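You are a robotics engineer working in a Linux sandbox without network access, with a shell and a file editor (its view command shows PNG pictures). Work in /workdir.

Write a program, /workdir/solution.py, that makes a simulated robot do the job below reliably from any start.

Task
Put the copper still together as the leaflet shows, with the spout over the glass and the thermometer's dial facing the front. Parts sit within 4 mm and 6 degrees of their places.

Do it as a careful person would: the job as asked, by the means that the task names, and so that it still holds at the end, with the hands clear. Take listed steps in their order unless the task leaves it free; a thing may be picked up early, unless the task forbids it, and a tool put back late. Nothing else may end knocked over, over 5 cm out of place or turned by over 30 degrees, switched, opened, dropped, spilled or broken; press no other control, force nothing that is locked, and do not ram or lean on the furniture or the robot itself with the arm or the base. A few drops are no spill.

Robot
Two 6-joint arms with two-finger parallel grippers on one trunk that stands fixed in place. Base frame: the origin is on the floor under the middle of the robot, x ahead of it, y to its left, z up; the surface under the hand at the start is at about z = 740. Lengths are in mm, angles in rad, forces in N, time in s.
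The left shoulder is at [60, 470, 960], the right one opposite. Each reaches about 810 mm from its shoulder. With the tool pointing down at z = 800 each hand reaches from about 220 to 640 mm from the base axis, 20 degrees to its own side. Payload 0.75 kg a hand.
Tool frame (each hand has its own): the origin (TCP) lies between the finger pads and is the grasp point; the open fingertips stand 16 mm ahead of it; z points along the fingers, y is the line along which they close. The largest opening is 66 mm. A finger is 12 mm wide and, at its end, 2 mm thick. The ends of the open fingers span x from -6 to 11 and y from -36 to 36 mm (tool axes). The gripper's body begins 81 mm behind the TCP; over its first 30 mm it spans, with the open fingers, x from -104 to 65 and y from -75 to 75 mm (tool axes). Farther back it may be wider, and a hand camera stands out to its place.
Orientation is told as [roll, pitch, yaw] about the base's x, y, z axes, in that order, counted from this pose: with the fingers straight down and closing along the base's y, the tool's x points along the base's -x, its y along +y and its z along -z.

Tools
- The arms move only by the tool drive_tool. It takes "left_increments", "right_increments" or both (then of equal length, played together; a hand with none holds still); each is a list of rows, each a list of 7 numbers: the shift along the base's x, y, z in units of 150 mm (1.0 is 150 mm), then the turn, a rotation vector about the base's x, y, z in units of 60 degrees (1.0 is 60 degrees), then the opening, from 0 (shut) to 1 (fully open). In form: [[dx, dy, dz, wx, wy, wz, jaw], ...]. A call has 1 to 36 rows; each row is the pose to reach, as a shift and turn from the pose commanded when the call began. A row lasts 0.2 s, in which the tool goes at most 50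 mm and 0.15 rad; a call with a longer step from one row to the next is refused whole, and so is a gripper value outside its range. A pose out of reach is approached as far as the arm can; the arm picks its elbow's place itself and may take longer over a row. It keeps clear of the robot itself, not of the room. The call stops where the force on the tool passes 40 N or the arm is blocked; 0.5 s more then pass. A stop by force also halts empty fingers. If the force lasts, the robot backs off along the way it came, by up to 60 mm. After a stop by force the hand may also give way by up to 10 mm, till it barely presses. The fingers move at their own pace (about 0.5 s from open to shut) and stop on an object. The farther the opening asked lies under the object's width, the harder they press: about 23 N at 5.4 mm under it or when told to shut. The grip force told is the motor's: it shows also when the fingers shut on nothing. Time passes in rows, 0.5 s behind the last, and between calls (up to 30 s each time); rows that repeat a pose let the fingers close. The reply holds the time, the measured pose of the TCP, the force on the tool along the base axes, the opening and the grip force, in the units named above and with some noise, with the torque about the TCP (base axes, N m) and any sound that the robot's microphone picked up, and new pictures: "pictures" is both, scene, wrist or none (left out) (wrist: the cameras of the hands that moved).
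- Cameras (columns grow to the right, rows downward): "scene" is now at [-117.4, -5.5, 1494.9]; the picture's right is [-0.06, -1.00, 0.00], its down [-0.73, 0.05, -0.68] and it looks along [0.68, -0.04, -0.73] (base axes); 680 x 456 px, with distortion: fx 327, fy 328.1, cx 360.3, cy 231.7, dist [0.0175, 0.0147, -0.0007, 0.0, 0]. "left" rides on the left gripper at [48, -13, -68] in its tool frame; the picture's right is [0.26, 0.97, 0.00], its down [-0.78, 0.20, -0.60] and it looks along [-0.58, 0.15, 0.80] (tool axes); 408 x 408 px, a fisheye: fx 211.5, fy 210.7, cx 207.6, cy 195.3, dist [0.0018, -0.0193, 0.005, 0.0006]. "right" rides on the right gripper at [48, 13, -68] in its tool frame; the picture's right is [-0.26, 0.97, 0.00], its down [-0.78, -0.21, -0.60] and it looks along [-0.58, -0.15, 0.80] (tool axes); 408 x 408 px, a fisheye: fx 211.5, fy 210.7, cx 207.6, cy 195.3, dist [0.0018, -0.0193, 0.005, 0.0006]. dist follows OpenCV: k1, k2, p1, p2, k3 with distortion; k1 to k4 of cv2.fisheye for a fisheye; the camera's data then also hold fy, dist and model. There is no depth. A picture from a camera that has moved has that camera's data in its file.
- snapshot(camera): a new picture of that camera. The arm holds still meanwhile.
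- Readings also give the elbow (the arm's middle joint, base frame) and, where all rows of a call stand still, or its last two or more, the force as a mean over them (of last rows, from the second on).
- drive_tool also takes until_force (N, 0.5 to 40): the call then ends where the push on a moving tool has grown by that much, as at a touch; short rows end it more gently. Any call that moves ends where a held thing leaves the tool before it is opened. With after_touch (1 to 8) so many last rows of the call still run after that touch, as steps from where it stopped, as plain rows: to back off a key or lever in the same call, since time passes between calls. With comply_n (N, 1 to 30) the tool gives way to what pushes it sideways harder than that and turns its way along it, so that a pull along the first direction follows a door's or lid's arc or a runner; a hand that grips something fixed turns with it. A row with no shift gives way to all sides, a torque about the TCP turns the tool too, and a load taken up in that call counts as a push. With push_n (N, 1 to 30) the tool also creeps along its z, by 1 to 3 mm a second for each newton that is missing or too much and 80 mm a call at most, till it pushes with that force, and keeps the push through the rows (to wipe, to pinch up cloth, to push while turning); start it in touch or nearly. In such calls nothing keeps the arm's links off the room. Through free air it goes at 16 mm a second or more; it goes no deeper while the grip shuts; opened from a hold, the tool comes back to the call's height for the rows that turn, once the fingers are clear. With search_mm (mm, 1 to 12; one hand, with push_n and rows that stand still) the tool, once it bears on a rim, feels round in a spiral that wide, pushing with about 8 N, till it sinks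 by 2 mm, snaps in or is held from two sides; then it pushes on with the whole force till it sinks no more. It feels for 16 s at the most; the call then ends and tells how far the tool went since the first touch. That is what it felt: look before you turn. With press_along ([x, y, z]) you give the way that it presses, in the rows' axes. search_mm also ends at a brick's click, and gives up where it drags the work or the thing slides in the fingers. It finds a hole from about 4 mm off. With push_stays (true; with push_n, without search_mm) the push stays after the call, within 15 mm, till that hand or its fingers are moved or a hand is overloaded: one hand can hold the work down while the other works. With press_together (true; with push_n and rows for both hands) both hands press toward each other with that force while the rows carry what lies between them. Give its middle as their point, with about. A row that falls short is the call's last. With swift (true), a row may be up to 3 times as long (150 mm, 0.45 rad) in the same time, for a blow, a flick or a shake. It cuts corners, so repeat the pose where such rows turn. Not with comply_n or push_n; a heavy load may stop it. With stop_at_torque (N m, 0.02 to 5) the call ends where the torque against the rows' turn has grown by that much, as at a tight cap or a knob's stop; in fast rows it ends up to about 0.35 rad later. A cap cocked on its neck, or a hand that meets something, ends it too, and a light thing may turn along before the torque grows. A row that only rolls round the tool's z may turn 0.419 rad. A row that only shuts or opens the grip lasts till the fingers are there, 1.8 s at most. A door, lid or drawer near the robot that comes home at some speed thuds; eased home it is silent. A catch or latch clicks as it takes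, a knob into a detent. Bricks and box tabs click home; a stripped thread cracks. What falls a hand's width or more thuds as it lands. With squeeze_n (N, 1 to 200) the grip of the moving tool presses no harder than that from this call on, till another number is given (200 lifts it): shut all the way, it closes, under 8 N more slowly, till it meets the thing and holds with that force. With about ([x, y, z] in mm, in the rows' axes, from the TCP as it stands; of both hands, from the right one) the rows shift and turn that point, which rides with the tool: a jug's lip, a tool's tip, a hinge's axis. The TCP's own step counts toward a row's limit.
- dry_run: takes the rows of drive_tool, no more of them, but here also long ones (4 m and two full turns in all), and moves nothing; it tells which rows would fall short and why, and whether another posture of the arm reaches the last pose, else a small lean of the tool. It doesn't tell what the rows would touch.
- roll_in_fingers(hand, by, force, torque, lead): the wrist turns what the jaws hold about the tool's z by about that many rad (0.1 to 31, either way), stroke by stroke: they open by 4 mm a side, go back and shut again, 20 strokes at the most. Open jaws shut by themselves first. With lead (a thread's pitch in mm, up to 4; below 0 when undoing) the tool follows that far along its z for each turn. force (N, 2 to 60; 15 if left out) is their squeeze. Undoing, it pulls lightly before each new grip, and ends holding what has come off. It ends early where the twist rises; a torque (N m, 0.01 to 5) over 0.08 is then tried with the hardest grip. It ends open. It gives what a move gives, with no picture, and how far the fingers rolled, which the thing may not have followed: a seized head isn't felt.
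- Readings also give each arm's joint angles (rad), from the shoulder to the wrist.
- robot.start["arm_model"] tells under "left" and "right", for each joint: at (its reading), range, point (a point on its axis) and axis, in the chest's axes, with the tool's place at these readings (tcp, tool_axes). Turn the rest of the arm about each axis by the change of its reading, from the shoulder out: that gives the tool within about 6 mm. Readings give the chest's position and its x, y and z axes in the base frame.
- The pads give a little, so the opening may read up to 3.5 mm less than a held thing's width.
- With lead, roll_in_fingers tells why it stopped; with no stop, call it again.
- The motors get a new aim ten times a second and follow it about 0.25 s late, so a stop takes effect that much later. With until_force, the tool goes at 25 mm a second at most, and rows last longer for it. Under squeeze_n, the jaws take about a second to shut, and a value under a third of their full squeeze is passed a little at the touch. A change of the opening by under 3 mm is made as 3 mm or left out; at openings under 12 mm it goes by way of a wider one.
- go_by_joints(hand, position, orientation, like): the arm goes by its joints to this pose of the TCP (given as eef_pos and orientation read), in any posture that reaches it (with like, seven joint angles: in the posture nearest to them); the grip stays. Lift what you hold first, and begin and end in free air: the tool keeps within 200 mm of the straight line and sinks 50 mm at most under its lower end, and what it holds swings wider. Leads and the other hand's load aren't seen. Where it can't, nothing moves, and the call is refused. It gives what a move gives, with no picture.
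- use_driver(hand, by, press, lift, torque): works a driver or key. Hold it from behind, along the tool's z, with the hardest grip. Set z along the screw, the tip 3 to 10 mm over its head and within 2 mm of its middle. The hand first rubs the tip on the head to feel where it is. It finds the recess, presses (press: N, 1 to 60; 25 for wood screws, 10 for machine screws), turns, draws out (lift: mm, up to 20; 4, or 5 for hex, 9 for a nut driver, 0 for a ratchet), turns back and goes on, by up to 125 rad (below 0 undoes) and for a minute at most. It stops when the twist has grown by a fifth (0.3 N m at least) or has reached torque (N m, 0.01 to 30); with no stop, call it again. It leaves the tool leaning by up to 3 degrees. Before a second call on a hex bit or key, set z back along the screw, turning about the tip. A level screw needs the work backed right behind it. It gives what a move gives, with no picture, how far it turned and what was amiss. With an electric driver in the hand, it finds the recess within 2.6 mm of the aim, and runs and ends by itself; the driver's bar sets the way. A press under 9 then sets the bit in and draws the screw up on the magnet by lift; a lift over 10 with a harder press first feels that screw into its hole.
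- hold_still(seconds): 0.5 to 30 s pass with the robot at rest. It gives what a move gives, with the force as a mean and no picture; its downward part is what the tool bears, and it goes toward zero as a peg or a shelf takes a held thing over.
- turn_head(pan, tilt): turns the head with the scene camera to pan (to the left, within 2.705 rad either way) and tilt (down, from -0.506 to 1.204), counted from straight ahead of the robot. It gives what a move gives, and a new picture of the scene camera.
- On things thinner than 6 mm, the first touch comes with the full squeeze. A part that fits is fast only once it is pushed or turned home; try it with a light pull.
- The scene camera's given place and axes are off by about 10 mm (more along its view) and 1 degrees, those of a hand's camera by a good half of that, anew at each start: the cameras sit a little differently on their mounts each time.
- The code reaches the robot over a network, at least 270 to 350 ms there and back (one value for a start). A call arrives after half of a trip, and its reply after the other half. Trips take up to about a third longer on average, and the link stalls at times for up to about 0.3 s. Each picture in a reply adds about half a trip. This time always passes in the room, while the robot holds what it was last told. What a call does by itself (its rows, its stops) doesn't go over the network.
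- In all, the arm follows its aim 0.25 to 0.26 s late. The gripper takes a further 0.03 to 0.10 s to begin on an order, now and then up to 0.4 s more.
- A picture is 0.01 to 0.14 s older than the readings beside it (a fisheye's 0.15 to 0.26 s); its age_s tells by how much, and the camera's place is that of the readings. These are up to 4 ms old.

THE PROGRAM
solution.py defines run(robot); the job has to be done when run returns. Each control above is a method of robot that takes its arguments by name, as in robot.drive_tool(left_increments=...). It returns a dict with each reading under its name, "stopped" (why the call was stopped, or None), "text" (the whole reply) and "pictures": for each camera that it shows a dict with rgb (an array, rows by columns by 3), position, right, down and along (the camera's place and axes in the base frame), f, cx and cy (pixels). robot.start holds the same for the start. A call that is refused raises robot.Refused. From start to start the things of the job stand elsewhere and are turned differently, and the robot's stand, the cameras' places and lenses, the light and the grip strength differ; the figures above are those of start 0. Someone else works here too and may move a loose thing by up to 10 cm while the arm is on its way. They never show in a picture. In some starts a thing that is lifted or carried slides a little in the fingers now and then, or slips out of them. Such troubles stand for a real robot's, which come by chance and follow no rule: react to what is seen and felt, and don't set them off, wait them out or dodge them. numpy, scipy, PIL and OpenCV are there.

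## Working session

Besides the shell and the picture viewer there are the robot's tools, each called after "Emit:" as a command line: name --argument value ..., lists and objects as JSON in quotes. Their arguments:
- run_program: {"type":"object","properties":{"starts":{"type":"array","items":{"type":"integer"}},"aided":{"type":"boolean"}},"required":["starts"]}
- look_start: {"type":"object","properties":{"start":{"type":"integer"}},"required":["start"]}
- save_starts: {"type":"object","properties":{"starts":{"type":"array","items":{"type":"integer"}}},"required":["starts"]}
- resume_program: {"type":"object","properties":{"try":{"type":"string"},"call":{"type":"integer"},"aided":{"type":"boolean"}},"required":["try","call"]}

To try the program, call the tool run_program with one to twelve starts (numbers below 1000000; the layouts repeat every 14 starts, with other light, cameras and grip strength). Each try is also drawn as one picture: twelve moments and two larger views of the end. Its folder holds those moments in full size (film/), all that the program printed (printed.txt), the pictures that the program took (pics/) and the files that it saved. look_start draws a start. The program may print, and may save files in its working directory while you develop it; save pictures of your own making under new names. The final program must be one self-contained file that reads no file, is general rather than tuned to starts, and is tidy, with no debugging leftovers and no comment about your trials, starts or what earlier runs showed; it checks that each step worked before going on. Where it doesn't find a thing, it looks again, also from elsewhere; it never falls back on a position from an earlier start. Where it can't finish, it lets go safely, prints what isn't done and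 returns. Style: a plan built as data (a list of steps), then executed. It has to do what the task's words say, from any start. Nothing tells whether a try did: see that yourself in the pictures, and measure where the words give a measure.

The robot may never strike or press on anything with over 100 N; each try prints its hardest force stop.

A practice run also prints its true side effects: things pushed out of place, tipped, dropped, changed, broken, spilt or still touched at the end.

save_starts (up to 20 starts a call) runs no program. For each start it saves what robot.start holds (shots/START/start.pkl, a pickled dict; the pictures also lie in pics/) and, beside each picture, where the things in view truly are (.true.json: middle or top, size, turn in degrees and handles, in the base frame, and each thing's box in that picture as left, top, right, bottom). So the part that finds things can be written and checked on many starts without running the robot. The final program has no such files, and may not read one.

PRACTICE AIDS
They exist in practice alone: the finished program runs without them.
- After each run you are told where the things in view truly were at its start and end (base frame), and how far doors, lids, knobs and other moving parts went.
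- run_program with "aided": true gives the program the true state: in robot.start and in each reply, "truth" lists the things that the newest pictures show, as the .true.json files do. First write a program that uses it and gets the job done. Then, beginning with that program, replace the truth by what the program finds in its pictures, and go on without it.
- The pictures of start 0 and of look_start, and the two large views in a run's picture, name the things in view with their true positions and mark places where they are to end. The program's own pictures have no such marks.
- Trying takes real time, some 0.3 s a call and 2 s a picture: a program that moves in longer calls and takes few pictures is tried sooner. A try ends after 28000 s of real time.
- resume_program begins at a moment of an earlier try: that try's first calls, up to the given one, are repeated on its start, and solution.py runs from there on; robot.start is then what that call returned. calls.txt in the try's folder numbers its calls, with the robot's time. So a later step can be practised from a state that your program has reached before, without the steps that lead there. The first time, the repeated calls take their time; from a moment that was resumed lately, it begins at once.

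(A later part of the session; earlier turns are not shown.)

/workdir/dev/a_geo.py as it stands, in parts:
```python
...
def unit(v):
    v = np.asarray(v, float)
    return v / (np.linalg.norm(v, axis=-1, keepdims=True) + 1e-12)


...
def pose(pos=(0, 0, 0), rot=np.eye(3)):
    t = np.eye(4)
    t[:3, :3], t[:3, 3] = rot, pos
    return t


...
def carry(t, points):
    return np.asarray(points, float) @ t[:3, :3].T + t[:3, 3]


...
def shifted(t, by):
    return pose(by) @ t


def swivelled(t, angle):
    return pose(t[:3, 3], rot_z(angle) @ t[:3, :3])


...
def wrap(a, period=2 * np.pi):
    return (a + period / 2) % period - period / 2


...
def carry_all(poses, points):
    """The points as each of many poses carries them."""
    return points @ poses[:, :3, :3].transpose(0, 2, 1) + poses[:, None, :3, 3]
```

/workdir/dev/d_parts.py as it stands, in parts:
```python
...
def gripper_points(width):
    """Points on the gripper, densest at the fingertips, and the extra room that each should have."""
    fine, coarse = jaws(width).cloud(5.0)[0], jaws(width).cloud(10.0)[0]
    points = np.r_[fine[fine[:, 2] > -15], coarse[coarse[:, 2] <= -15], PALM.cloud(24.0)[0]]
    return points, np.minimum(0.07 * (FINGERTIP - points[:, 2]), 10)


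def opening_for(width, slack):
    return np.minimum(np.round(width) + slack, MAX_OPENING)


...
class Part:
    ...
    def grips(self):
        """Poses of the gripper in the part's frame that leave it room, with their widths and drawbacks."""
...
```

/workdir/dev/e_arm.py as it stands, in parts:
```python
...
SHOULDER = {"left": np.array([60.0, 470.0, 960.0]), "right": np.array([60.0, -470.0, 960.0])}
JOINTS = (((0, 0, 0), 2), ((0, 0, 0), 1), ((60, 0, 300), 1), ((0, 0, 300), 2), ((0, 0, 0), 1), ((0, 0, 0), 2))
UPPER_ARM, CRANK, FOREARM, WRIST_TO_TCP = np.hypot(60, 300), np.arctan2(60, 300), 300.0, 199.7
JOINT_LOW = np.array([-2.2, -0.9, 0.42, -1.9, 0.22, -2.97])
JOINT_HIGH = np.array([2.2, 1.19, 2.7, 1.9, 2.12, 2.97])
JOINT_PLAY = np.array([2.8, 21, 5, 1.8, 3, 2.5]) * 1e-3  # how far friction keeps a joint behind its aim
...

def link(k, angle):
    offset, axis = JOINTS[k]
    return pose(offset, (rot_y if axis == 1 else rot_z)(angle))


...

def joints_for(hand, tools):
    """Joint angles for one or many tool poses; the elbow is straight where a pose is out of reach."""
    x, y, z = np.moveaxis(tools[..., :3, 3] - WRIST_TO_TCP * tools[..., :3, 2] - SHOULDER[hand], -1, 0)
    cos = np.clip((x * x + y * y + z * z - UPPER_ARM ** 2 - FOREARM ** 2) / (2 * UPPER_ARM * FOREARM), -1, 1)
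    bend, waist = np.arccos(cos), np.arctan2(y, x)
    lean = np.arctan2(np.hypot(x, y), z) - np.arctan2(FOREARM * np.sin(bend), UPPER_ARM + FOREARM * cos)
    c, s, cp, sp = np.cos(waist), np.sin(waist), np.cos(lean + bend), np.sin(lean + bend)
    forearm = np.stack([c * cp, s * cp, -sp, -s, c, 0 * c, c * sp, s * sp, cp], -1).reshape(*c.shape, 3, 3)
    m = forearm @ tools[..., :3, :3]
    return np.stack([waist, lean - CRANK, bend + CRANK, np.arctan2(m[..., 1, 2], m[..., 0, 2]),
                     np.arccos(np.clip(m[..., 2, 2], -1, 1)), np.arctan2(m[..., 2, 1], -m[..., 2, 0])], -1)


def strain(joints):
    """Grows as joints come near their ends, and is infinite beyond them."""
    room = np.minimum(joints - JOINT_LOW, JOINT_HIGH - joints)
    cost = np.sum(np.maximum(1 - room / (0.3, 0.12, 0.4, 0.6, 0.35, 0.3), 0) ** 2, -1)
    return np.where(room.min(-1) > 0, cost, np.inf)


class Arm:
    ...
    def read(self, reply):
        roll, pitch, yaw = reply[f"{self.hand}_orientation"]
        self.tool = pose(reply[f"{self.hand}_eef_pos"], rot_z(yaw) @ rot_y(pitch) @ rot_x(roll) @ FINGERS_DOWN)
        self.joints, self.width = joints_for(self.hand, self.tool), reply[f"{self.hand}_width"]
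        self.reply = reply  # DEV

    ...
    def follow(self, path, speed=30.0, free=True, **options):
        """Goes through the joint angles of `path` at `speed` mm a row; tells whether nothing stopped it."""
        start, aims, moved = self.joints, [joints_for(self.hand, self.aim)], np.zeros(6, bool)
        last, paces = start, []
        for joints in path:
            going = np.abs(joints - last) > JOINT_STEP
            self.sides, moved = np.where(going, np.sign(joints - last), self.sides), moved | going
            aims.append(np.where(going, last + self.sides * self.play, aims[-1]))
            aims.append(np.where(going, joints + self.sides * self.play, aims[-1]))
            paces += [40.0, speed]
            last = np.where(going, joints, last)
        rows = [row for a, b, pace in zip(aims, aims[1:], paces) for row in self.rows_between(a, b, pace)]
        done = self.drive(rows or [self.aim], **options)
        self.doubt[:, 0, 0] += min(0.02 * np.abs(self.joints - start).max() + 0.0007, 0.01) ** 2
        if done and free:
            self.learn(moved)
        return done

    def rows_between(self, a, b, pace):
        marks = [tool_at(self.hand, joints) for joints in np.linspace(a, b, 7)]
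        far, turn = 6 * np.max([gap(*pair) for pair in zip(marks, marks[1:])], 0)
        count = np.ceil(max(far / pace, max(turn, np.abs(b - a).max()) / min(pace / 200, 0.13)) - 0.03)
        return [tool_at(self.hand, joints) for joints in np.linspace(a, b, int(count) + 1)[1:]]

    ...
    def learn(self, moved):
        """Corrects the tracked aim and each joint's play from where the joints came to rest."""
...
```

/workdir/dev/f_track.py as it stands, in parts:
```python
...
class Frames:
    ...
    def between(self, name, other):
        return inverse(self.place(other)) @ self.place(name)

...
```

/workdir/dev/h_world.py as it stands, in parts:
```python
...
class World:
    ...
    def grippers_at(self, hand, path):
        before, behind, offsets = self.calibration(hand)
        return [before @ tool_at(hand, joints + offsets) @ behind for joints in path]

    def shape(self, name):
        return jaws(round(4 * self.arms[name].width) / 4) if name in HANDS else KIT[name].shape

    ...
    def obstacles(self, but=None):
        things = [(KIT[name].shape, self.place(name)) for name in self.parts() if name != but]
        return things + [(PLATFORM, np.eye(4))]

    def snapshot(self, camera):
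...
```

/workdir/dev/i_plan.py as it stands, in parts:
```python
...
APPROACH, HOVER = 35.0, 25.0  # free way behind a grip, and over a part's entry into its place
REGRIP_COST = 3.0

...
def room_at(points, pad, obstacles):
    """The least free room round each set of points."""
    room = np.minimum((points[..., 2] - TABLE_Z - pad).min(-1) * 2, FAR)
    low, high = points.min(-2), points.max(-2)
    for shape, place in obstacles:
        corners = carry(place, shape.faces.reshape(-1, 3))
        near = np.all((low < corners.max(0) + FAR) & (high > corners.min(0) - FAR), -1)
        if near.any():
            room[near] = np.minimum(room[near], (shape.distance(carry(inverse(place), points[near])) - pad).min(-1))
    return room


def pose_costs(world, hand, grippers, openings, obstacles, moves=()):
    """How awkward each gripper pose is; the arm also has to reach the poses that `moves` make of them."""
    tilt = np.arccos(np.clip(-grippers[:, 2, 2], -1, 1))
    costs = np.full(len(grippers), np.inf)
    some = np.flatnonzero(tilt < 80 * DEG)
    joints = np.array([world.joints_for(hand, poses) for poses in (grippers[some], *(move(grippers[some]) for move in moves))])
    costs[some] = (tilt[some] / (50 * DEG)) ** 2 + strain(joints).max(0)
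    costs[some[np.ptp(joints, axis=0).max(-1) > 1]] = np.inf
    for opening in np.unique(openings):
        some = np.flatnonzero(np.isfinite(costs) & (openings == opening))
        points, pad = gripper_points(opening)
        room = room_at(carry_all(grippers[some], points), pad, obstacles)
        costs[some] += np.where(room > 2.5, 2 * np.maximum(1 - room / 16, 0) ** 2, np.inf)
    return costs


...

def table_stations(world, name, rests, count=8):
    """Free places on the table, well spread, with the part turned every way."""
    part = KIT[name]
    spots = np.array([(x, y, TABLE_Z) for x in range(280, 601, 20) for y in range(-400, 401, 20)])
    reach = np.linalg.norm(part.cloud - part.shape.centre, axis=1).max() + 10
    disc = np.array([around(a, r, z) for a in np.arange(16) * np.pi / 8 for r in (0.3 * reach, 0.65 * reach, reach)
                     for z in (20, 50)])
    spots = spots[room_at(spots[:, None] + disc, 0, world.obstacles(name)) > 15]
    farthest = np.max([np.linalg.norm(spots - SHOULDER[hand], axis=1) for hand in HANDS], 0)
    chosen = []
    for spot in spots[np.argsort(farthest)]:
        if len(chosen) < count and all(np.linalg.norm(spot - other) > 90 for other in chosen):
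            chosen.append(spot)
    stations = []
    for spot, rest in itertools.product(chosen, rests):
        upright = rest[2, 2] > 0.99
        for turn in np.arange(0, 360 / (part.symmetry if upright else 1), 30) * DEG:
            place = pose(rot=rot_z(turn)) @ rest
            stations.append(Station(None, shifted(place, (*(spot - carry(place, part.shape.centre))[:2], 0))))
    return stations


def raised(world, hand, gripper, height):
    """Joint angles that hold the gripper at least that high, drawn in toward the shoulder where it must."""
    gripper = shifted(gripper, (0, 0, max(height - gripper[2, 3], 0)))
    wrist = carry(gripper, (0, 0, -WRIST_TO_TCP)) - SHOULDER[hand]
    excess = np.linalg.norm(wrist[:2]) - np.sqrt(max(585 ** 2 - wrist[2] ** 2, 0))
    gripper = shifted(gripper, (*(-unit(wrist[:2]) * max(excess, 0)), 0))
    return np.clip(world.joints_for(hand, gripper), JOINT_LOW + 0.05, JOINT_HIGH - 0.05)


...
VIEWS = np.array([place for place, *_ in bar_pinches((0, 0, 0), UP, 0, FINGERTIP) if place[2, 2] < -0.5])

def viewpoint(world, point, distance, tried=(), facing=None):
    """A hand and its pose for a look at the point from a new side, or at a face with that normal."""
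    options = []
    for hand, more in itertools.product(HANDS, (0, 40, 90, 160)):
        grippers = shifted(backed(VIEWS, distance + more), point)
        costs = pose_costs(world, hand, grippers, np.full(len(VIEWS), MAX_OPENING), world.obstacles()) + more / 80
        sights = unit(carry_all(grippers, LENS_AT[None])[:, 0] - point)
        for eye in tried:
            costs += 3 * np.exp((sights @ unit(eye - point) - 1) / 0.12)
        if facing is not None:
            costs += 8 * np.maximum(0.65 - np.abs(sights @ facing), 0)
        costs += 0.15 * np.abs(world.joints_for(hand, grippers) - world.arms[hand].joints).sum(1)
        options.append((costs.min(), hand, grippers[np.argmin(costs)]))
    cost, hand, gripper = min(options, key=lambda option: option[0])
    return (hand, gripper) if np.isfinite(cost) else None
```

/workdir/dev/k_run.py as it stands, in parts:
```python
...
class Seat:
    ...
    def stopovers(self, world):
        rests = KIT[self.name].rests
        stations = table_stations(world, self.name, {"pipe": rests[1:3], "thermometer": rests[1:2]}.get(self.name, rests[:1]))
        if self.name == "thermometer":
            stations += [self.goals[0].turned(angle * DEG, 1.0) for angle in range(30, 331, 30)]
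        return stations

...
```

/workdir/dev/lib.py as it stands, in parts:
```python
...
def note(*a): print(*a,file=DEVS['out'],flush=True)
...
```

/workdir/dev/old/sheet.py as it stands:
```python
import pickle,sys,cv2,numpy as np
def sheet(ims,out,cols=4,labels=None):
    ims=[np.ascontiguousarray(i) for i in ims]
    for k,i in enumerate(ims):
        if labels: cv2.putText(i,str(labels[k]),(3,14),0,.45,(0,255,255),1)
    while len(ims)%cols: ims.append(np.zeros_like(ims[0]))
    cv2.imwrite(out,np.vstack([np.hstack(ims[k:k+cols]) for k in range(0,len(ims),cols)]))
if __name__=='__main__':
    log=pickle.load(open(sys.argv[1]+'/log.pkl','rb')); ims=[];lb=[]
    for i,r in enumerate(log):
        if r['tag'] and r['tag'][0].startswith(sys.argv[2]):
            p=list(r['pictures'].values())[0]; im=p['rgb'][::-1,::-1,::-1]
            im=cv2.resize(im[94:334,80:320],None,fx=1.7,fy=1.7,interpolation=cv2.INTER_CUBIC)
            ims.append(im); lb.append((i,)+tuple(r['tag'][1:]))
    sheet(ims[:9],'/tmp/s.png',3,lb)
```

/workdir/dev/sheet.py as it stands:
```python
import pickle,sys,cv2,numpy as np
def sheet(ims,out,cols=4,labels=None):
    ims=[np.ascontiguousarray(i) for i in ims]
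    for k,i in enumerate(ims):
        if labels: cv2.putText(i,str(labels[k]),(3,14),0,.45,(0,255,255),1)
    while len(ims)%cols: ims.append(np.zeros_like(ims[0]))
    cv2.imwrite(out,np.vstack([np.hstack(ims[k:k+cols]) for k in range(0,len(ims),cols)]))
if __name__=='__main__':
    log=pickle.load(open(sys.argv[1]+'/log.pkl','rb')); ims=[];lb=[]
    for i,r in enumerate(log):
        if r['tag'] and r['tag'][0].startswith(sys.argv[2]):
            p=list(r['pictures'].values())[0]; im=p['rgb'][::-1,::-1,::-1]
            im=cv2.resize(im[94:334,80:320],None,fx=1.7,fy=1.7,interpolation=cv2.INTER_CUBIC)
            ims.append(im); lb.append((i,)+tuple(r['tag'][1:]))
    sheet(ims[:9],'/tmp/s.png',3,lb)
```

View /workdir/runs/010_start2/film.png

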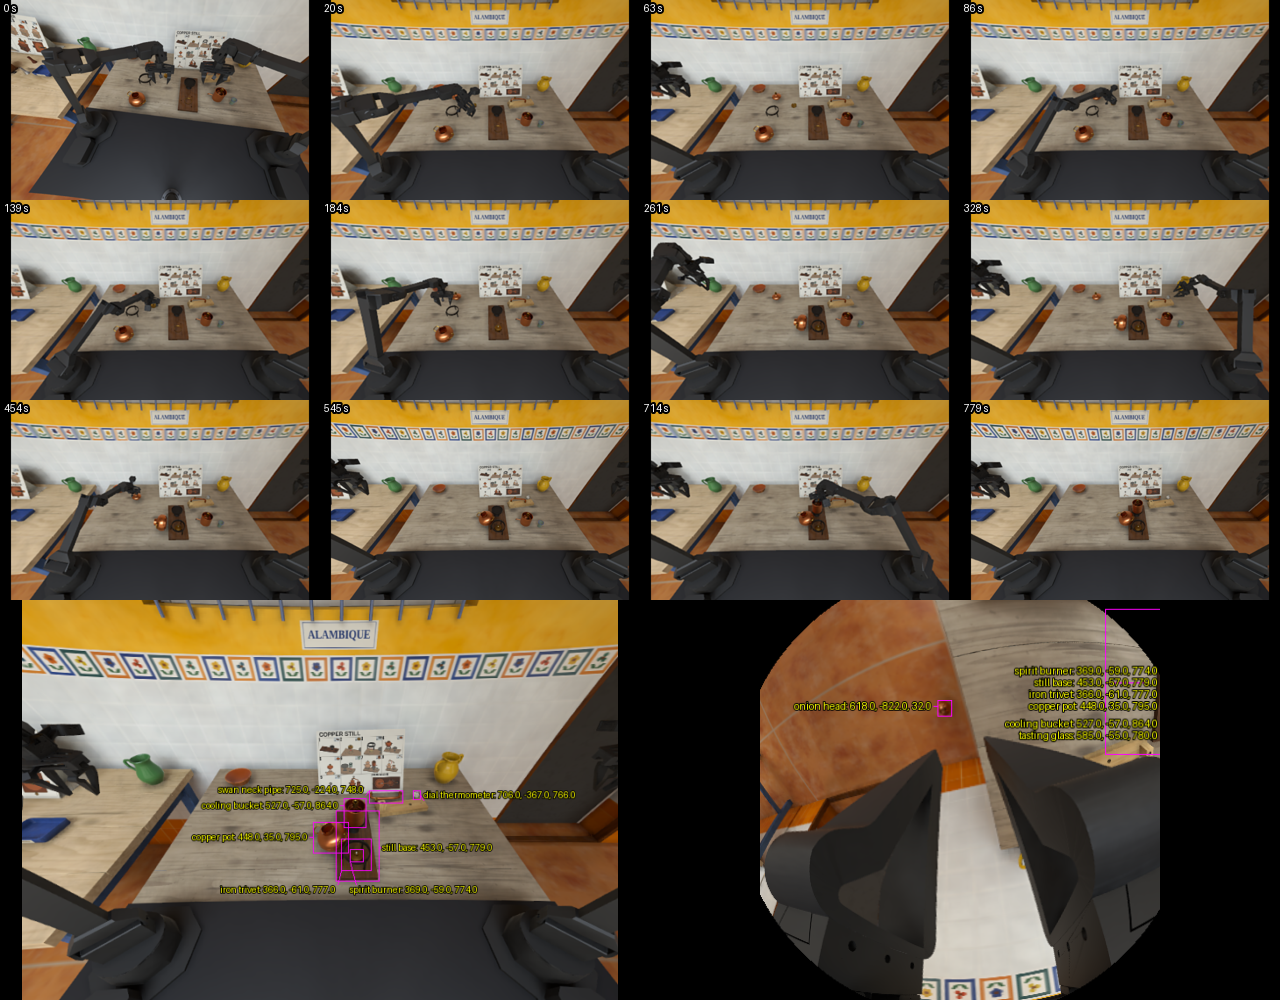

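```bash
cd /workdir/runs/010_start2; cut -c1-200 out.txt | tail -n +151 | grep -v '^   #' | head -90; cat calls.txt | sed -n '118,135p' | cut -c1-200; cat printed.txt | head
```

```text
    over [-0.5 -1.8 22.4 -0.4  0.1  0. ]
    down [-0.6 -1.8 -4.5 -0.5  0.3  0.1] [2.4, -1.3, 2.2]
SOUND 236 ['heard: thud, thud']
  check head: 4.9 mm 0.6 deg; in base [ 199.2 -670.6   65.9] true [ 148.6 -767.7 -746.5] yaw 94 tilt 127
  plan head: right cost 0.8 width 20.8 swivel 0 tilt 32
HITCH the head isn't where it was
  plan glass: right cost 3.1 width 7.0 swivel 0 tilt 24
    approach 28: off 51.0 mm 0.9 deg
    approach 0: off 29.9 mm 0.3 deg
    approach 0: off 0.2 mm 0.4 deg
    closed: width 4.3 of 7.0, grip off [ 0.3 -0.5  0.9  0.2  0.3 -0.1]
  to base [131.3   0.   16.4] -140
    over [-0.2  3.2  6.6  0.1 -0.8  0.1]
    over [-2.1  0.4 10.6 -0.2  0.1  0. ]
    down [-0.1 -0.7  1.4 -0.3  0.1  0.1] [1.2, -0.2, 8.6]
  check glass: 1.2 mm 0.6 deg; in base [131.4   0.2  17.6] true [132.   -0.3  16.5] yaw 94 tilt 0
  plan bucket: right cost 0.3 width 21.2 swivel 0 tilt 16
    approach 28: off 57.2 mm 2.1 deg
    approach 0: off 25.1 mm 1.2 deg
    approach 0: off 2.6 mm 0.4 deg
    closed: width 22.3 of 21.2, grip off [-1.4 -0.8  2.   0.  -0.2  0.4]
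  to base [55.  0. 73.] 0
    over [ 2.4 -2.7 10.6 -0.5  0.2 -0.3]
    over [ 0.2  2.2 11.7  0.2  0.1  0. ]
    down [0.5 2.  3.5 0.4 0.  0.1] [11.3, 11.7, 1.5]
    over [ 0.9 -0.4 11.2  0.1  0.3  0.1]
    down [ 0.1  0.6  2.6  0.2  0.  -0.2] [11.1, 10.9, -1.3]
    over [ 1.6 -0.3 13.5  0.1 -0.  -0. ]
    over [ 1.2  1.2 13.2  0.2 -0.1  0. ]
    down [-0.   2.5  4.7  0.4 -0.1  0. ] [10.5, 9.8, -0.3]
    over [-0.4 -0.7  8.7  0.2  0.4 -0. ]
    down [-0.1 -0.2 -0.1  0.  -0.1 -0.3] [6.4, 4.9, 12.7]
  check bucket: 0.6 mm 0.7 deg; in base [54.5 -0.4 73. ] true [53.5 -0.9 72.5] yaw -1 tilt 0
  plan pipe: right cost 1.8 width 11.8 swivel 0 tilt 39
    approach 28: off 56.2 mm 3.4 deg
    approach 0: off 26.2 mm 1.0 deg
    approach 0: off 4.3 mm 0.3 deg
    closed: width 11.2 of 11.8, grip off [-2.5 -0.5  0.6 -0.2 -0.1 -0.2]
  to base [-15.   0. 165.] 0
HITCH the right arm has no free way
  check pipe: 274.7 mm 61.7 deg; in base [ 181.4 -201.2   46.7] true [ 269.  -171.7  -39. ] yaw -104 tilt 93
HITCH the right arm has no free way
  check pipe: 274.7 mm 61.7 deg; in base [ 181.4 -201.2   46.7] true [ 269.  -171.7  -39. ] yaw -104 tilt 93
HITCH the right arm has no free way
  check pipe: 274.7 mm 61.7 deg; in base [ 181.4 -201.2   46.7] true [ 269.  -171.7  -39. ] yaw -104 tilt 93
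HITCH the right arm has no free way
HITCH the right arm has no free way
HITCH the right arm has no free way
END clock 778.8 real 951 cpu 83
118 228.3 s drive_tool
119 228.6 s snapshot
120 230.5 s drive_tool
121 230.9 s snapshot
122 232.7 s drive_tool
123 235.4 s drive_tool
124 235.7 s snapshot
125 242.0 s drive_tool
126 245.1 s drive_tool
127 246.6 s drive_tool
128 249.1 s drive_tool
129 249.6 s snapshot
130 251.7 s drive_tool
131 253.8 s drive_tool
132 254.2 s snapshot
133 260.5 s drive_tool
134 262.2 s drive_tool
135 266.9 s drive_tool
```

```bash
cd /workdir/dev; cat > vs.py <<'E'
import sys,cv2
from sheet import sheet
d=sys.argv[1]; ns=[int(a) for a in sys.argv[2:]]
ims=[cv2.imread(f'/workdir/runs/{d}/v{n:03d}.jpg') for n in ns]
k=len(ims); sz=816 if k<=2 else 600 if k<=4 else 470
sheet([cv2.resize(i,(sz,sz),interpolation=cv2.INTER_AREA) for i in ims],'/workdir/pics/s.png',min(k,2 if k<=4 else 3),ns)
E
python3 vs.py 010_start2 45 46 12 13
```

```text
(no output)
```

View /workdir/pics/s.png

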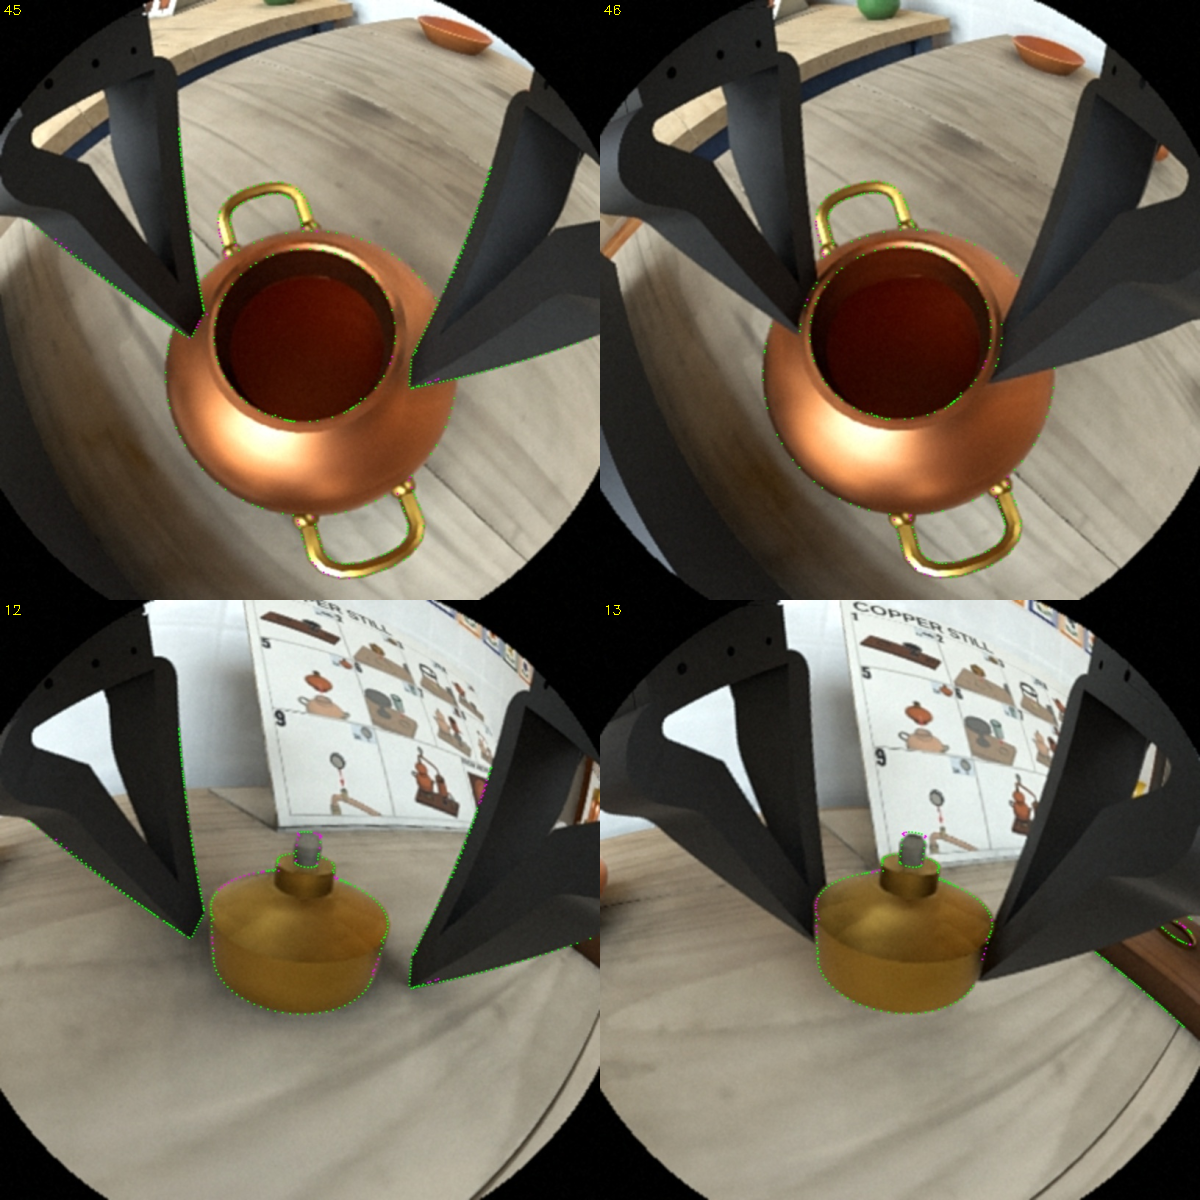

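```bash
cd /workdir/runs/010_start2; grep -n snapshot calls.txt | sed -n '44,48p'; sed -n '135,142p' calls.txt; ls | grep -v '^[vw][0-9]'; ls film | head -20; head -c 600 printed.txt
```

```text
119:119 228.6 s snapshot
121:121 230.9 s snapshot
124:124 235.7 s snapshot
129:129 249.6 s snapshot
132:132 254.2 s snapshot
135 266.9 s drive_tool
136 267.2 s snapshot
137 272.4 s drive_tool
138 272.8 s snapshot
139 278.6 s drive_tool
140 279.0 s snapshot
141 286.3 s drive_tool
142 291.9 s drive_tool
calls.txt
film
film.png
out.txt
pics
printed.txt
solution.py
00_0s.png
01_20s.png
02_63s.png
03_86s.png
04_139s.png
05_184s.png
06_261s.png
07_328s.png
08_454s.png
09_545s.png
10_714s.png
11_779s.png
```

```bash
cd /workdir; cat > solution.py <<'E'
import numpy as np, cv2
def run(robot):
    def rep(tag,r):
        print(tag,r['clock'],r['left_eef_pos'],r['left_contact_force'],r['left_width'],r['left_grip_force'],r['stopped'])
        return r['stopped']
    def mv(d,per):
        n=int(np.linalg.norm(d)/per+.99)
        return rep(str(d),robot.drive_tool(left_increments=[[*(np.array(d)*(k+1)/n/150).tolist(),0,0,0,0] for k in range(n)]))
    rep('hold',robot.hold_still(seconds=4))
    for d,per in (((0,0,60),30),((0,0,-60),30),((0,-100,0),30),((0,100,0),30),((0,-150,0),30),((0,150,0),45),((0,0,90),45),((0,-150,0),45),((0,150,0),45),((0,0,-90),45)):
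        if mv(d,per): break
    robot.snapshot(camera='left')
E
```

```text
(no output)
```

Emit:
resume_program --try "010_start2" --call 129 --aided true

```text
start 2: the program ran to its end; ended at 271 s after 12 calls; force stops 0; side effects: none; picture: runs/011_start2/film.png
truly, at the start (base frame, mm): still base middle [452.0, -56.0, 779.0], turned 0.0 degrees; spirit burner middle [623.0, 147.0, 758.0], turned 140.0 degrees; iron trivet middle [526.0, 309.0, 769.0], turned 143.0 degrees; copper pot middle [322.0, 326.0, 784.0], turned -116.0 degrees; onion head middle [725.0, 322.0, 779.0], turned -59.0 degrees; tasting glass middle [404.0, -383.0, 764.0], turned -124.0 degrees; cooling bucket middle [445.0, -262.0, 792.0], turned 70.0 degrees; swan neck pipe middle [635.0, -257.0, 799.0], turned -80.0 degrees; dial thermometer middle [706.0, -367.0, 766.0], turned -138.0 degrees; pipe holder middle [640.0, -284.0, 770.0], turned -80.0 degrees
truly, at the end (base frame, mm): still base middle [453.0, -57.0, 779.0], turned 1.0 degrees; spirit burner middle [369.0, -59.0, 774.0], turned 130.0 degrees; iron trivet middle [366.0, -60.0, 777.0], turned 122.0 degrees; copper pot middle [396.0, 72.0, 801.0], turned -8.0 degrees; tasting glass middle [404.0, -383.0, 764.0], turned -124.0 degrees; cooling bucket middle [445.0, -262.0, 792.0], turned 70.0 degrees; swan neck pipe middle [635.0, -257.0, 799.0], turned -80.0 degrees; dial thermometer middle [706.0, -367.0, 766.0], turned -138.0 degrees
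hold 254.6 [369.0, -5.2, 993.9] [5.5, -8.3, 1.9] 9.9 0.1 None
(0, 0, 60) 255.9 [368.8, -6.4, 1055.8] [-2.7, 5.0, -2.3] 0.0 26.1 None
(0, 0, -60) 257.2 [368.7, -5.1, 977.1] [7.4, -11.7, 2.0] 0.0 25.4 None
(0, -100, 0) 258.5 [367.9, -40.5, 993.5] [-1.5, 4.1, 1.3] 0.0 25.4 None
(0, 100, 0) 260.4 [367.0, 57.2, 978.3] [4.5, -7.5, 1.4] 0.0 25.6 None
(0, -150, 0) 262.2 [365.1, -44.2, 990.0] [-1.4, 4.0, -0.4] 0.0 26.5 None
(0, 150, 0) 264.2 [367.6, 99.3, 981.6] [4.5, -7.0, 2.0] 0.0 25.6 None
(0, 0, 90) 265.5 [367.7, 99.5, 1069.3] [-0.6, 2.5, -2.5] 0.0 26.2 None
(0, -150, 0) 267.2 [365.1, 7.9, 1082.5] [-1.7, 4.1, -1.4] 0.0 25.7 None
(0, 150, 0) 269.2 [366.8, 155.0, 1076.0] [3.9, -5.5, 3.3] 0.0 25.9 None
(0, 0, -90) 270.5 [362.7, 160.5, 991.1] [2.9, -2.2, 0.9] 0.0 25.9 None
```

Emit:
resume_program --try "010_start2" --call 124 --aided true

```text
start 2: the program ran to its end; ended at 254 s after 9 calls; force stops 0; side effects: none; picture: runs/012_start2/film.png
truly, at the start (base frame, mm): still base middle [452.0, -56.0, 779.0], turned 0.0 degrees; spirit burner middle [623.0, 147.0, 758.0], turned 140.0 degrees; iron trivet middle [526.0, 309.0, 769.0], turned 143.0 degrees; copper pot middle [322.0, 326.0, 784.0], turned -116.0 degrees; onion head middle [725.0, 322.0, 779.0], turned -59.0 degrees; tasting glass middle [404.0, -383.0, 764.0], turned -124.0 degrees; cooling bucket middle [445.0, -262.0, 792.0], turned 70.0 degrees; swan neck pipe middle [635.0, -257.0, 799.0], turned -80.0 degrees; dial thermometer middle [706.0, -367.0, 766.0], turned -138.0 degrees; pipe holder middle [640.0, -284.0, 770.0], turned -80.0 degrees
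truly, at the end (base frame, mm): still base middle [453.0, -57.0, 779.0], turned 1.0 degrees; spirit burner middle [369.0, -59.0, 774.0], turned 130.0 degrees; iron trivet middle [364.0, -60.0, 777.0], turned 120.0 degrees; copper pot middle [299.0, 349.0, 784.0], turned -128.0 degrees; onion head middle [725.0, 322.0, 779.0], turned -59.0 degrees; tasting glass middle [404.0, -383.0, 764.0], turned -124.0 degrees; cooling bucket middle [445.0, -262.0, 792.0], turned 70.0 degrees; swan neck pipe middle [635.0, -257.0, 799.0], turned -80.0 degrees; dial thermometer middle [706.0, -367.0, 766.0], turned -138.0 degrees
hold 240.8 [328.0, 331.5, 866.2] [1.8, -1.4, -7.1] 52.1 33.3 None
(0, 0, 60) 242.1 [328.6, 333.2, 925.7] [0.3, -0.6, -6.2] 52.1 33.0 None
(0, 0, -60) 243.3 [334.4, 333.2, 879.1] [0.3, 0.3, -1.1] 52.1 33.1 None
(0, -100, 0) 245.0 [331.5, 236.3, 873.2] [-5.8, 3.5, -2.5] 52.1 33.0 None
(0, 100, 0) 246.7 [331.5, 330.9, 868.8] [5.4, -2.3, -5.7] 52.1 32.9 None
(0, -150, 0) 248.5 [333.9, 186.1, 870.9] [-3.6, 3.6, -2.5] 52.1 32.8 None
(0, 150, 0) 250.3 [333.1, 327.1, 867.1] [5.6, -3.2, -4.9] 52.1 32.8 None
(0, 0, 90) 252.8 [332.6, 329.4, 957.9] [2.1, -0.9, 1.3] 0.0 23.7 stopped in row 2 (left hand): the held thing left the tool; the commanded pose is now the measured one
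```

```bash
cd /workdir; python3 - <<'E'
s=open('solution.py').read()
a=s.index("    for d,per in"); b=s.index("        if mv")
s=s[:a]+"    for d,per in (((0,0,90),45),((0,0,-70),35),((0,0,90),45),((0,0,-90),45),((0,-90,0),45),((0,90,0),45),((0,0,90),45),((0,0,-90),45),((0,0,90),45),((0,0,-90),45),((0,-90,0),45),((0,90,0),45),((0,0,90),45),((0,0,-90),45)):\n"+s[b:]
s=s.replace("seconds=4","seconds=0.5")
open('solution.py','w').write(s)
E
```

```text
(no output)
```

Emit:
resume_program --try "010_start2" --call 124 --aided true

```text
start 2: the program ran to its end; ended at 256 s after 16 calls; force stops 0; side effects: ws pot is still touched; picture: runs/013_start2/film.png
truly, at the start (base frame, mm): still base middle [452.0, -56.0, 779.0], turned 0.0 degrees; spirit burner middle [623.0, 147.0, 758.0], turned 140.0 degrees; iron trivet middle [526.0, 309.0, 769.0], turned 143.0 degrees; copper pot middle [322.0, 326.0, 784.0], turned -116.0 degrees; onion head middle [725.0, 322.0, 779.0], turned -59.0 degrees; tasting glass middle [404.0, -383.0, 764.0], turned -124.0 degrees; cooling bucket middle [445.0, -262.0, 792.0], turned 70.0 degrees; swan neck pipe middle [635.0, -257.0, 799.0], turned -80.0 degrees; dial thermometer middle [706.0, -367.0, 766.0], turned -138.0 degrees; pipe holder middle [640.0, -284.0, 770.0], turned -80.0 degrees
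truly, at the end (base frame, mm): still base middle [453.0, -57.0, 779.0], turned 1.0 degrees; spirit burner middle [369.0, -59.0, 774.0], turned 130.0 degrees; iron trivet middle [364.0, -60.0, 777.0], turned 120.0 degrees; copper pot middle [328.0, 323.0, 853.0], turned -117.0 degrees; onion head middle [725.0, 322.0, 779.0], turned -59.0 degrees; tasting glass middle [404.0, -383.0, 764.0], turned -124.0 degrees; cooling bucket middle [445.0, -262.0, 792.0], turned 70.0 degrees; swan neck pipe middle [635.0, -257.0, 799.0], turned -80.0 degrees; dial thermometer middle [706.0, -367.0, 766.0], turned -138.0 degrees
hold 237.3 [327.4, 331.5, 865.6] [0.5, -0.9, -6.6] 52.1 32.9 None
(0, 0, 90) 238.6 [329.7, 333.8, 956.4] [-0.6, -0.3, -5.4] 52.1 33.3 None
(0, 0, -70) 240.0 [334.5, 333.8, 900.2] [1.3, -1.3, 0.4] 52.1 32.9 None
(0, 0, 90) 241.2 [332.1, 333.6, 972.9] [-0.4, 0.3, -5.6] 52.1 33.2 None
(0, 0, -90) 242.6 [331.6, 333.5, 897.3] [0.9, 0.0, 0.1] 52.1 32.8 None
(0, -90, 0) 243.8 [329.7, 243.8, 893.8] [-5.4, 3.2, -3.1] 52.1 33.1 None
(0, 90, 0) 245.1 [332.6, 327.2, 889.5] [6.4, -1.7, -4.3] 52.1 33.0 None
(0, 0, 90) 246.4 [331.8, 329.5, 974.2] [0.6, 0.8, -5.7] 52.1 33.4 None
(0, 0, -90) 247.7 [330.5, 331.3, 898.2] [1.0, -0.3, -0.7] 52.1 32.9 None
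(0, 0, 90) 249.0 [328.7, 331.1, 971.4] [-0.7, 0.2, -6.3] 52.1 33.1 None
(0, 0, -90) 250.3 [331.2, 330.7, 898.2] [1.2, 0.7, -1.2] 52.1 33.1 None
(0, -90, 0) 251.6 [330.1, 245.0, 891.9] [-5.0, 2.8, -3.0] 52.1 32.9 None
(0, 90, 0) 252.8 [327.6, 327.0, 887.7] [5.3, -3.1, -3.9] 52.1 33.0 None
(0, 0, 90) 254.2 [329.8, 327.1, 972.7] [0.2, -0.4, -6.5] 52.1 32.6 None
(0, 0, -90) 255.4 [330.5, 329.1, 896.2] [1.2, -0.7, -0.3] 52.1 32.6 None
```

```bash
cd /workdir/dev
python3 - <<'E'
s=open('e_arm.py').read()
a=s.index("def link(k, angle)"); b=s.index("def joints_for")
s=s[:a]+'''def link(k, angles):
    offset, axis = JOINTS[k]
    t, (a, b) = np.zeros((*np.shape(angles), 4, 4)) + pose(offset), (2, 0) if axis == 1 else (0, 1)
    t[..., a, a] = t[..., b, b] = np.cos(angles)
    t[..., b, a], t[..., a, b] = np.sin(angles), -np.sin(angles)
    return t


def tool_at(hand, joints):
    t = pose(SHOULDER[hand])
    for k in range(6):
        t = t @ link(k, joints[..., k])
    return t @ pose((0, 0, WRIST_TO_TCP))


def limbs_at(hand, joints):
    """Points along the middle of the arm, from halfway up to the elbow out to the wrist."""
    upper = pose(SHOULDER[hand]) @ link(0, joints[:, 0]) @ link(1, joints[:, 1])
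    return np.concatenate([carry_all(upper, np.linspace((30, 0, 150), JOINTS[2][0], 4)),
                           carry_all(upper @ link(2, joints[:, 2]), np.linspace((0, 0, 40), JOINTS[3][0], 7))], 1)


'''+s[b:]
s=s.replace("UPPER_ARM, CRANK, FOREARM, WRIST_TO_TCP = np.hypot(60, 300), np.arctan2(60, 300), 300.0, 199.7\n","UPPER_ARM, CRANK, FOREARM, WRIST_TO_TCP = np.hypot(60, 300), np.arctan2(60, 300), 300.0, 199.7\nLIMB_RADIUS = 48.0\n")
s=s.replace("marks = [tool_at(self.hand, joints) for joints in np.linspace(a, b, 7)]","marks = tool_at(self.hand, np.linspace(a, b, 7))")
s=s.replace("return [tool_at(self.hand, joints) for joints in np.linspace(a, b, int(count) + 1)[1:]]","return tool_at(self.hand, np.linspace(a, b, int(count) + 1)[1:])")
s=s.replace("""        if done and free:
            self.learn(moved)""","""        dev_follow(self, start, path, aims, moved, done, free)  # DEV
        if done and free:
            self.learn(moved)""")
open('e_arm.py','w').write(s)

s=open('i_plan.py').read()
s=s.replace("REGRIP_COST = 3.0","REGRIP_COST = 3.5\nCLEARANCE, LOW_CARRY, SAFE_HEIGHT = 30.0, 35.0, 135.0  # on the way: from things; a load and an empty hand over the table")
s=s.replace("""    low, high = points.min(-2), points.max(-2)
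""","""    low, high = points.min(-2) - np.max(pad), points.max(-2) + np.max(pad)
""")
a=s.index("def pose_costs"); b=s.index("def table_stations")
s=s[:a]+'''def arm_room(hand, joints, clouds, pad, obstacles):
    return np.minimum(room_at(clouds, pad, obstacles), room_at(limbs_at(hand, joints), LIMB_RADIUS, obstacles))


def pose_costs(world, hand, grippers, openings, obstacles, moves=(), margin=2.5):
    """How awkward each gripper pose is; the arm also has to reach the poses that `moves` make of them."""
    tilt = np.arccos(np.clip(-grippers[:, 2, 2], -1, 1))
    costs = np.full(len(grippers), np.inf)
    some = np.flatnonzero(tilt < (85 - 2 * margin) * DEG)
    joints = np.array([world.joints_for(hand, poses) for poses in (grippers[some], *(move(grippers[some]) for move in moves))])
    costs[some] = (tilt[some] / (50 * DEG)) ** 2 + strain(joints, margin / 100).max(0)
    costs[some[np.ptp(joints, axis=0).max(-1) > 1]] = np.inf
    for opening in np.unique(openings):
        chosen = np.isfinite(costs[some]) & (openings[some] == opening)
        points, pad = gripper_points(opening)
        room = arm_room(hand, joints[0, chosen], carry_all(grippers[some[chosen]], points), pad, obstacles)
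        costs[some[chosen]] += np.where(room > margin, 2 * np.maximum(1 - room / 16, 0) ** 2, np.inf)
    return costs


def backed(grippers, by=APPROACH):
    return grippers @ pose((0, 0, -by))


class Moves:
    """The cheapest way to bring a part to one of its goals, setting it down for a new grip where that helps."""

    def __init__(self, world, name, goals, stopovers):
        self.world, self.name, self.goals, self.stopovers = world, name, goals, stopovers
        self.obstacles = world.obstacles(name)
        self.grips, self.widths, self.drawbacks, self.blind = KIT[name].grips

    def costs(self, hand, grippers, openings, entry, margin=2.5):
        return pose_costs(self.world, hand, grippers, openings, self.obstacles,
                          (backed, lambda poses: shifted(poses, (0, 0, entry + HOVER))), margin)

    def grip_costs(self, place, slack, entry):
        return np.array([self.costs(hand, place @ self.grips, opening_for(self.widths, slack), entry) for hand in HANDS])

    def station_costs(self, stations):
        costs = [self.grip_costs(station.place(self.world), LEAVING, station.entry) + 3 * self.blind * (station.entry > 0)
                 for station in stations]
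        return np.reshape(costs, (-1, len(HANDS), len(self.grips)))

    @functools.cached_property
    def direct(self):
        """What it costs to end the move, for each hand and grip."""
        return self.station_costs(self.goals).min(0, initial=np.inf)

    @functools.cached_property
    def detours(self):
        """The stopovers, the cost of going on from each, and the cost of each hand and grip when they may be used."""
        stations, onward = self.stopovers(), self.direct
        costs = self.station_costs(stations)
        for _ in range(4):
            values = (costs + onward + self.drawbacks).min((1, 2)) + REGRIP_COST + [station.cost for station in stations]
            onward = np.minimum(onward, (costs + values[:, None, None]).min(0, initial=np.inf))
        return stations, values, onward

    def first_grip(self):
        """The hand, its grip, the part's width there and how far the fingers turn the part; None if there is no way."""
        place = self.world.place(self.name)
        swivels = KIT[self.name].swivels if self.world.frames.parent[self.name] is None else [0.0]
        start = np.array([self.grip_costs(swivelled(place, a), TAKING, 12.0) + 25 * a * a + self.drawbacks for a in swivels])
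        totals = start + self.direct
        if totals.min() > REGRIP_COST + 1.5:
            totals = start + self.detours[2]
        swivel, hand, index = np.unravel_index(np.argmin(totals), totals.shape)
        note(f"  plan {self.name}: {HANDS[hand]} cost {totals.min():.1f} (direct {(start + self.direct).min():.1f}) width {self.widths[index]} swivel {swivels[swivel] / DEG:.0f} tilt {np.arccos(-(place @ self.grips[index])[2, 2]) / DEG:.0f}")  # DEV
        return (HANDS[hand], self.grips[index], self.widths[index], swivels[swivel]) if np.isfinite(totals.min()) else None

    def destination(self, hand):
        """Where to take the part, now that the hand holds it; None if this grip fits nowhere."""
        grip, opening = self.world.frames.between(hand, self.name), opening_for([self.world.arms[hand].width], LEAVING)

        def costs(stations):
            return np.array([self.costs(hand, (station.place(self.world) @ grip)[None], opening, station.entry, 0.0)[0]
                             for station in stations])

        stations, totals = self.goals, costs(self.goals)
        if totals.min(initial=np.inf) > REGRIP_COST + 1.5:
            extra, values, _ = self.detours
            stations, totals = stations + extra, np.r_[totals, costs(extra) + np.minimum(values, 50)]
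        return stations[np.argmin(totals)] if np.isfinite(totals.min(initial=np.inf)) else None


'''+s[b:]
a=s.index("def raised"); b=s.index("VIEWS = ")
s=s[:a]+'''def drawn_in(world, hand, grippers):
    """Joint angles for these poses, each drawn in toward the shoulder as far as it must be."""
    wrist = grippers[..., :3, 3] - WRIST_TO_TCP * grippers[..., :3, 2] - SHOULDER[hand]
    excess = np.linalg.norm(wrist[..., :2], axis=-1) - np.sqrt(np.maximum(590 ** 2 - wrist[..., 2] ** 2, 0))
    grippers = grippers.copy()
    grippers[..., :2, 3] -= unit(wrist[..., :2]) * np.maximum(excess, 0)[..., None]
    return world.joints_for(hand, grippers)


def route(world, hand, goal):
    """A joint path to the goal that passes over everything, with a load as low as it can; None if there is none."""
    arm, held = world.arms[hand], world.held(hand)
    points, pad = gripper_points(float(round(arm.width)))
    if held:
        load = carry(world.frames.between(held, hand), KIT[held].coarse)
        points, pad = np.r_[points, load], np.r_[pad, np.full(len(load), 2.0)]

    def rooms(joints):
        return arm_room(hand, joints, carry_all(world.grippers_at(hand, joints), points), pad, world.obstacles(held))

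    legs = int(np.abs(goal - arm.joints) @ (7, 5, 5, 2.5, 2.5, 1.3)) + 1
    line = np.linspace(arm.joints, goal, 3 * legs + 1)
    grippers = world.grippers_at(hand, line)
    clouds, level = carry_all(grippers, points), grippers[:, 2, 3]
    along = np.r_[0, np.cumsum(np.linalg.norm(np.diff(clouds[..., :2], axis=0), axis=2).max(1))]
    away = np.array([along, along[-1] - along])
    wanted = np.minimum((rooms(line[[0, -1]])[:, None] + 0.25 * away).min(0), CLEARANCE) - 1

    def at_heights(heights):
        places = np.repeat(grippers[:, None], heights.shape[1], 1)
        places[..., 2, 3] = heights
        joints = line[:, None] + wrap(drawn_in(world, hand, places) - line[:, None])
        return np.clip(joints, JOINT_LOW, JOINT_HIGH), np.isinf(strain(joints))

    floor = level + TABLE_Z + (LOW_CARRY if held else SAFE_HEIGHT) - clouds[..., 2].min(1)
    floor = np.minimum(floor, (level[[0, -1], None] + away).min(0))
    floor = floor if held else np.maximum(floor, level)
    floor[[0, -1]] = level[[0, -1]]
    heights = floor[:, None] + np.arange(0, 380, 20)
    joints, beyond = at_heights(heights)
    room = rooms(joints.reshape(-1, 6)).reshape(heights.shape)
    tight = (room < wanted[:, None]) | (beyond & (heights < level[:, None]))
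    need = np.max(np.where(tight, heights + 20, floor[:, None]), 1)
    if np.any(room[:, -1] < 4) or np.any(room[-1, heights[-1] < need[-2:].max()] < min(3, wanted[-1])):
        return None
    rises = np.r_[0, [need[k:k + 4].max() for k in range(0, 3 * legs, 3)], 0]
    return [*at_heights(np.repeat(np.maximum(rises[:-1], rises[1:]), 3)[:len(line), None])[0][::3, 0], goal]


'''+s[b:]
a=s.index("def viewpoint")
s=s[:a]+'''def viewpoint(world, point, distance, floor, tried=(), facing=None):
    """A hand and its pose, that high over the table, for a look at the point from a new side or at a face with that normal."""
    options = []
    for hand, more in itertools.product(HANDS, (0, 40, 90, 160)):
        grippers = shifted(backed(VIEWS, distance + more), point)
        costs = pose_costs(world, hand, grippers, np.full(len(VIEWS), MAX_OPENING), world.obstacles(), margin=12) + more / 80
        costs[grippers[:, 2, 3] < TABLE_Z + floor] = np.inf
        sights = unit(carry_all(grippers, LENS_AT[None])[:, 0] - point)
        for eye in tried:
            costs += 3 * np.exp((sights @ unit(eye - point) - 1) / 0.12)
        if facing is not None:
            costs += 8 * np.maximum(0.65 - np.abs(sights @ facing), 0)
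        costs += 0.15 * np.abs(world.joints_for(hand, grippers) - world.arms[hand].joints).sum(1)
        options.append((costs.min(), hand, grippers[np.argmin(costs)]))
    cost, hand, gripper = min(options, key=lambda option: option[0])
    return (hand, gripper) if np.isfinite(cost) else None
'''
open('i_plan.py','w').write(s)

s=open('e_arm.py').read()
s=s.replace("""JOINT_LOW = np.array([-2.2, -0.9, 0.42, -1.9, 0.22, -2.97])
JOINT_HIGH = np.array([2.2, 1.19, 2.7, 1.9, 2.12, 2.97])""","""JOINT_LOW = np.array([-2.2, -0.9, 0.39, -1.95, 0.19, -3.0])
JOINT_HIGH = np.array([2.2, 1.215, 2.7, 1.95, 2.15, 3.0])""")
s=s.replace('''def strain(joints):
    """Grows as joints come near their ends, and is infinite beyond them."""''','''def strain(joints, margin=0.0):
    """Grows as joints come near their ends, and is infinite within the margin of them."""''')
s=s.replace("np.where(room.min(-1) > 0, cost, np.inf)","np.where(room.min(-1) > margin, cost, np.inf)")
open('e_arm.py','w').write(s)
E
```

```text
(no output)
```

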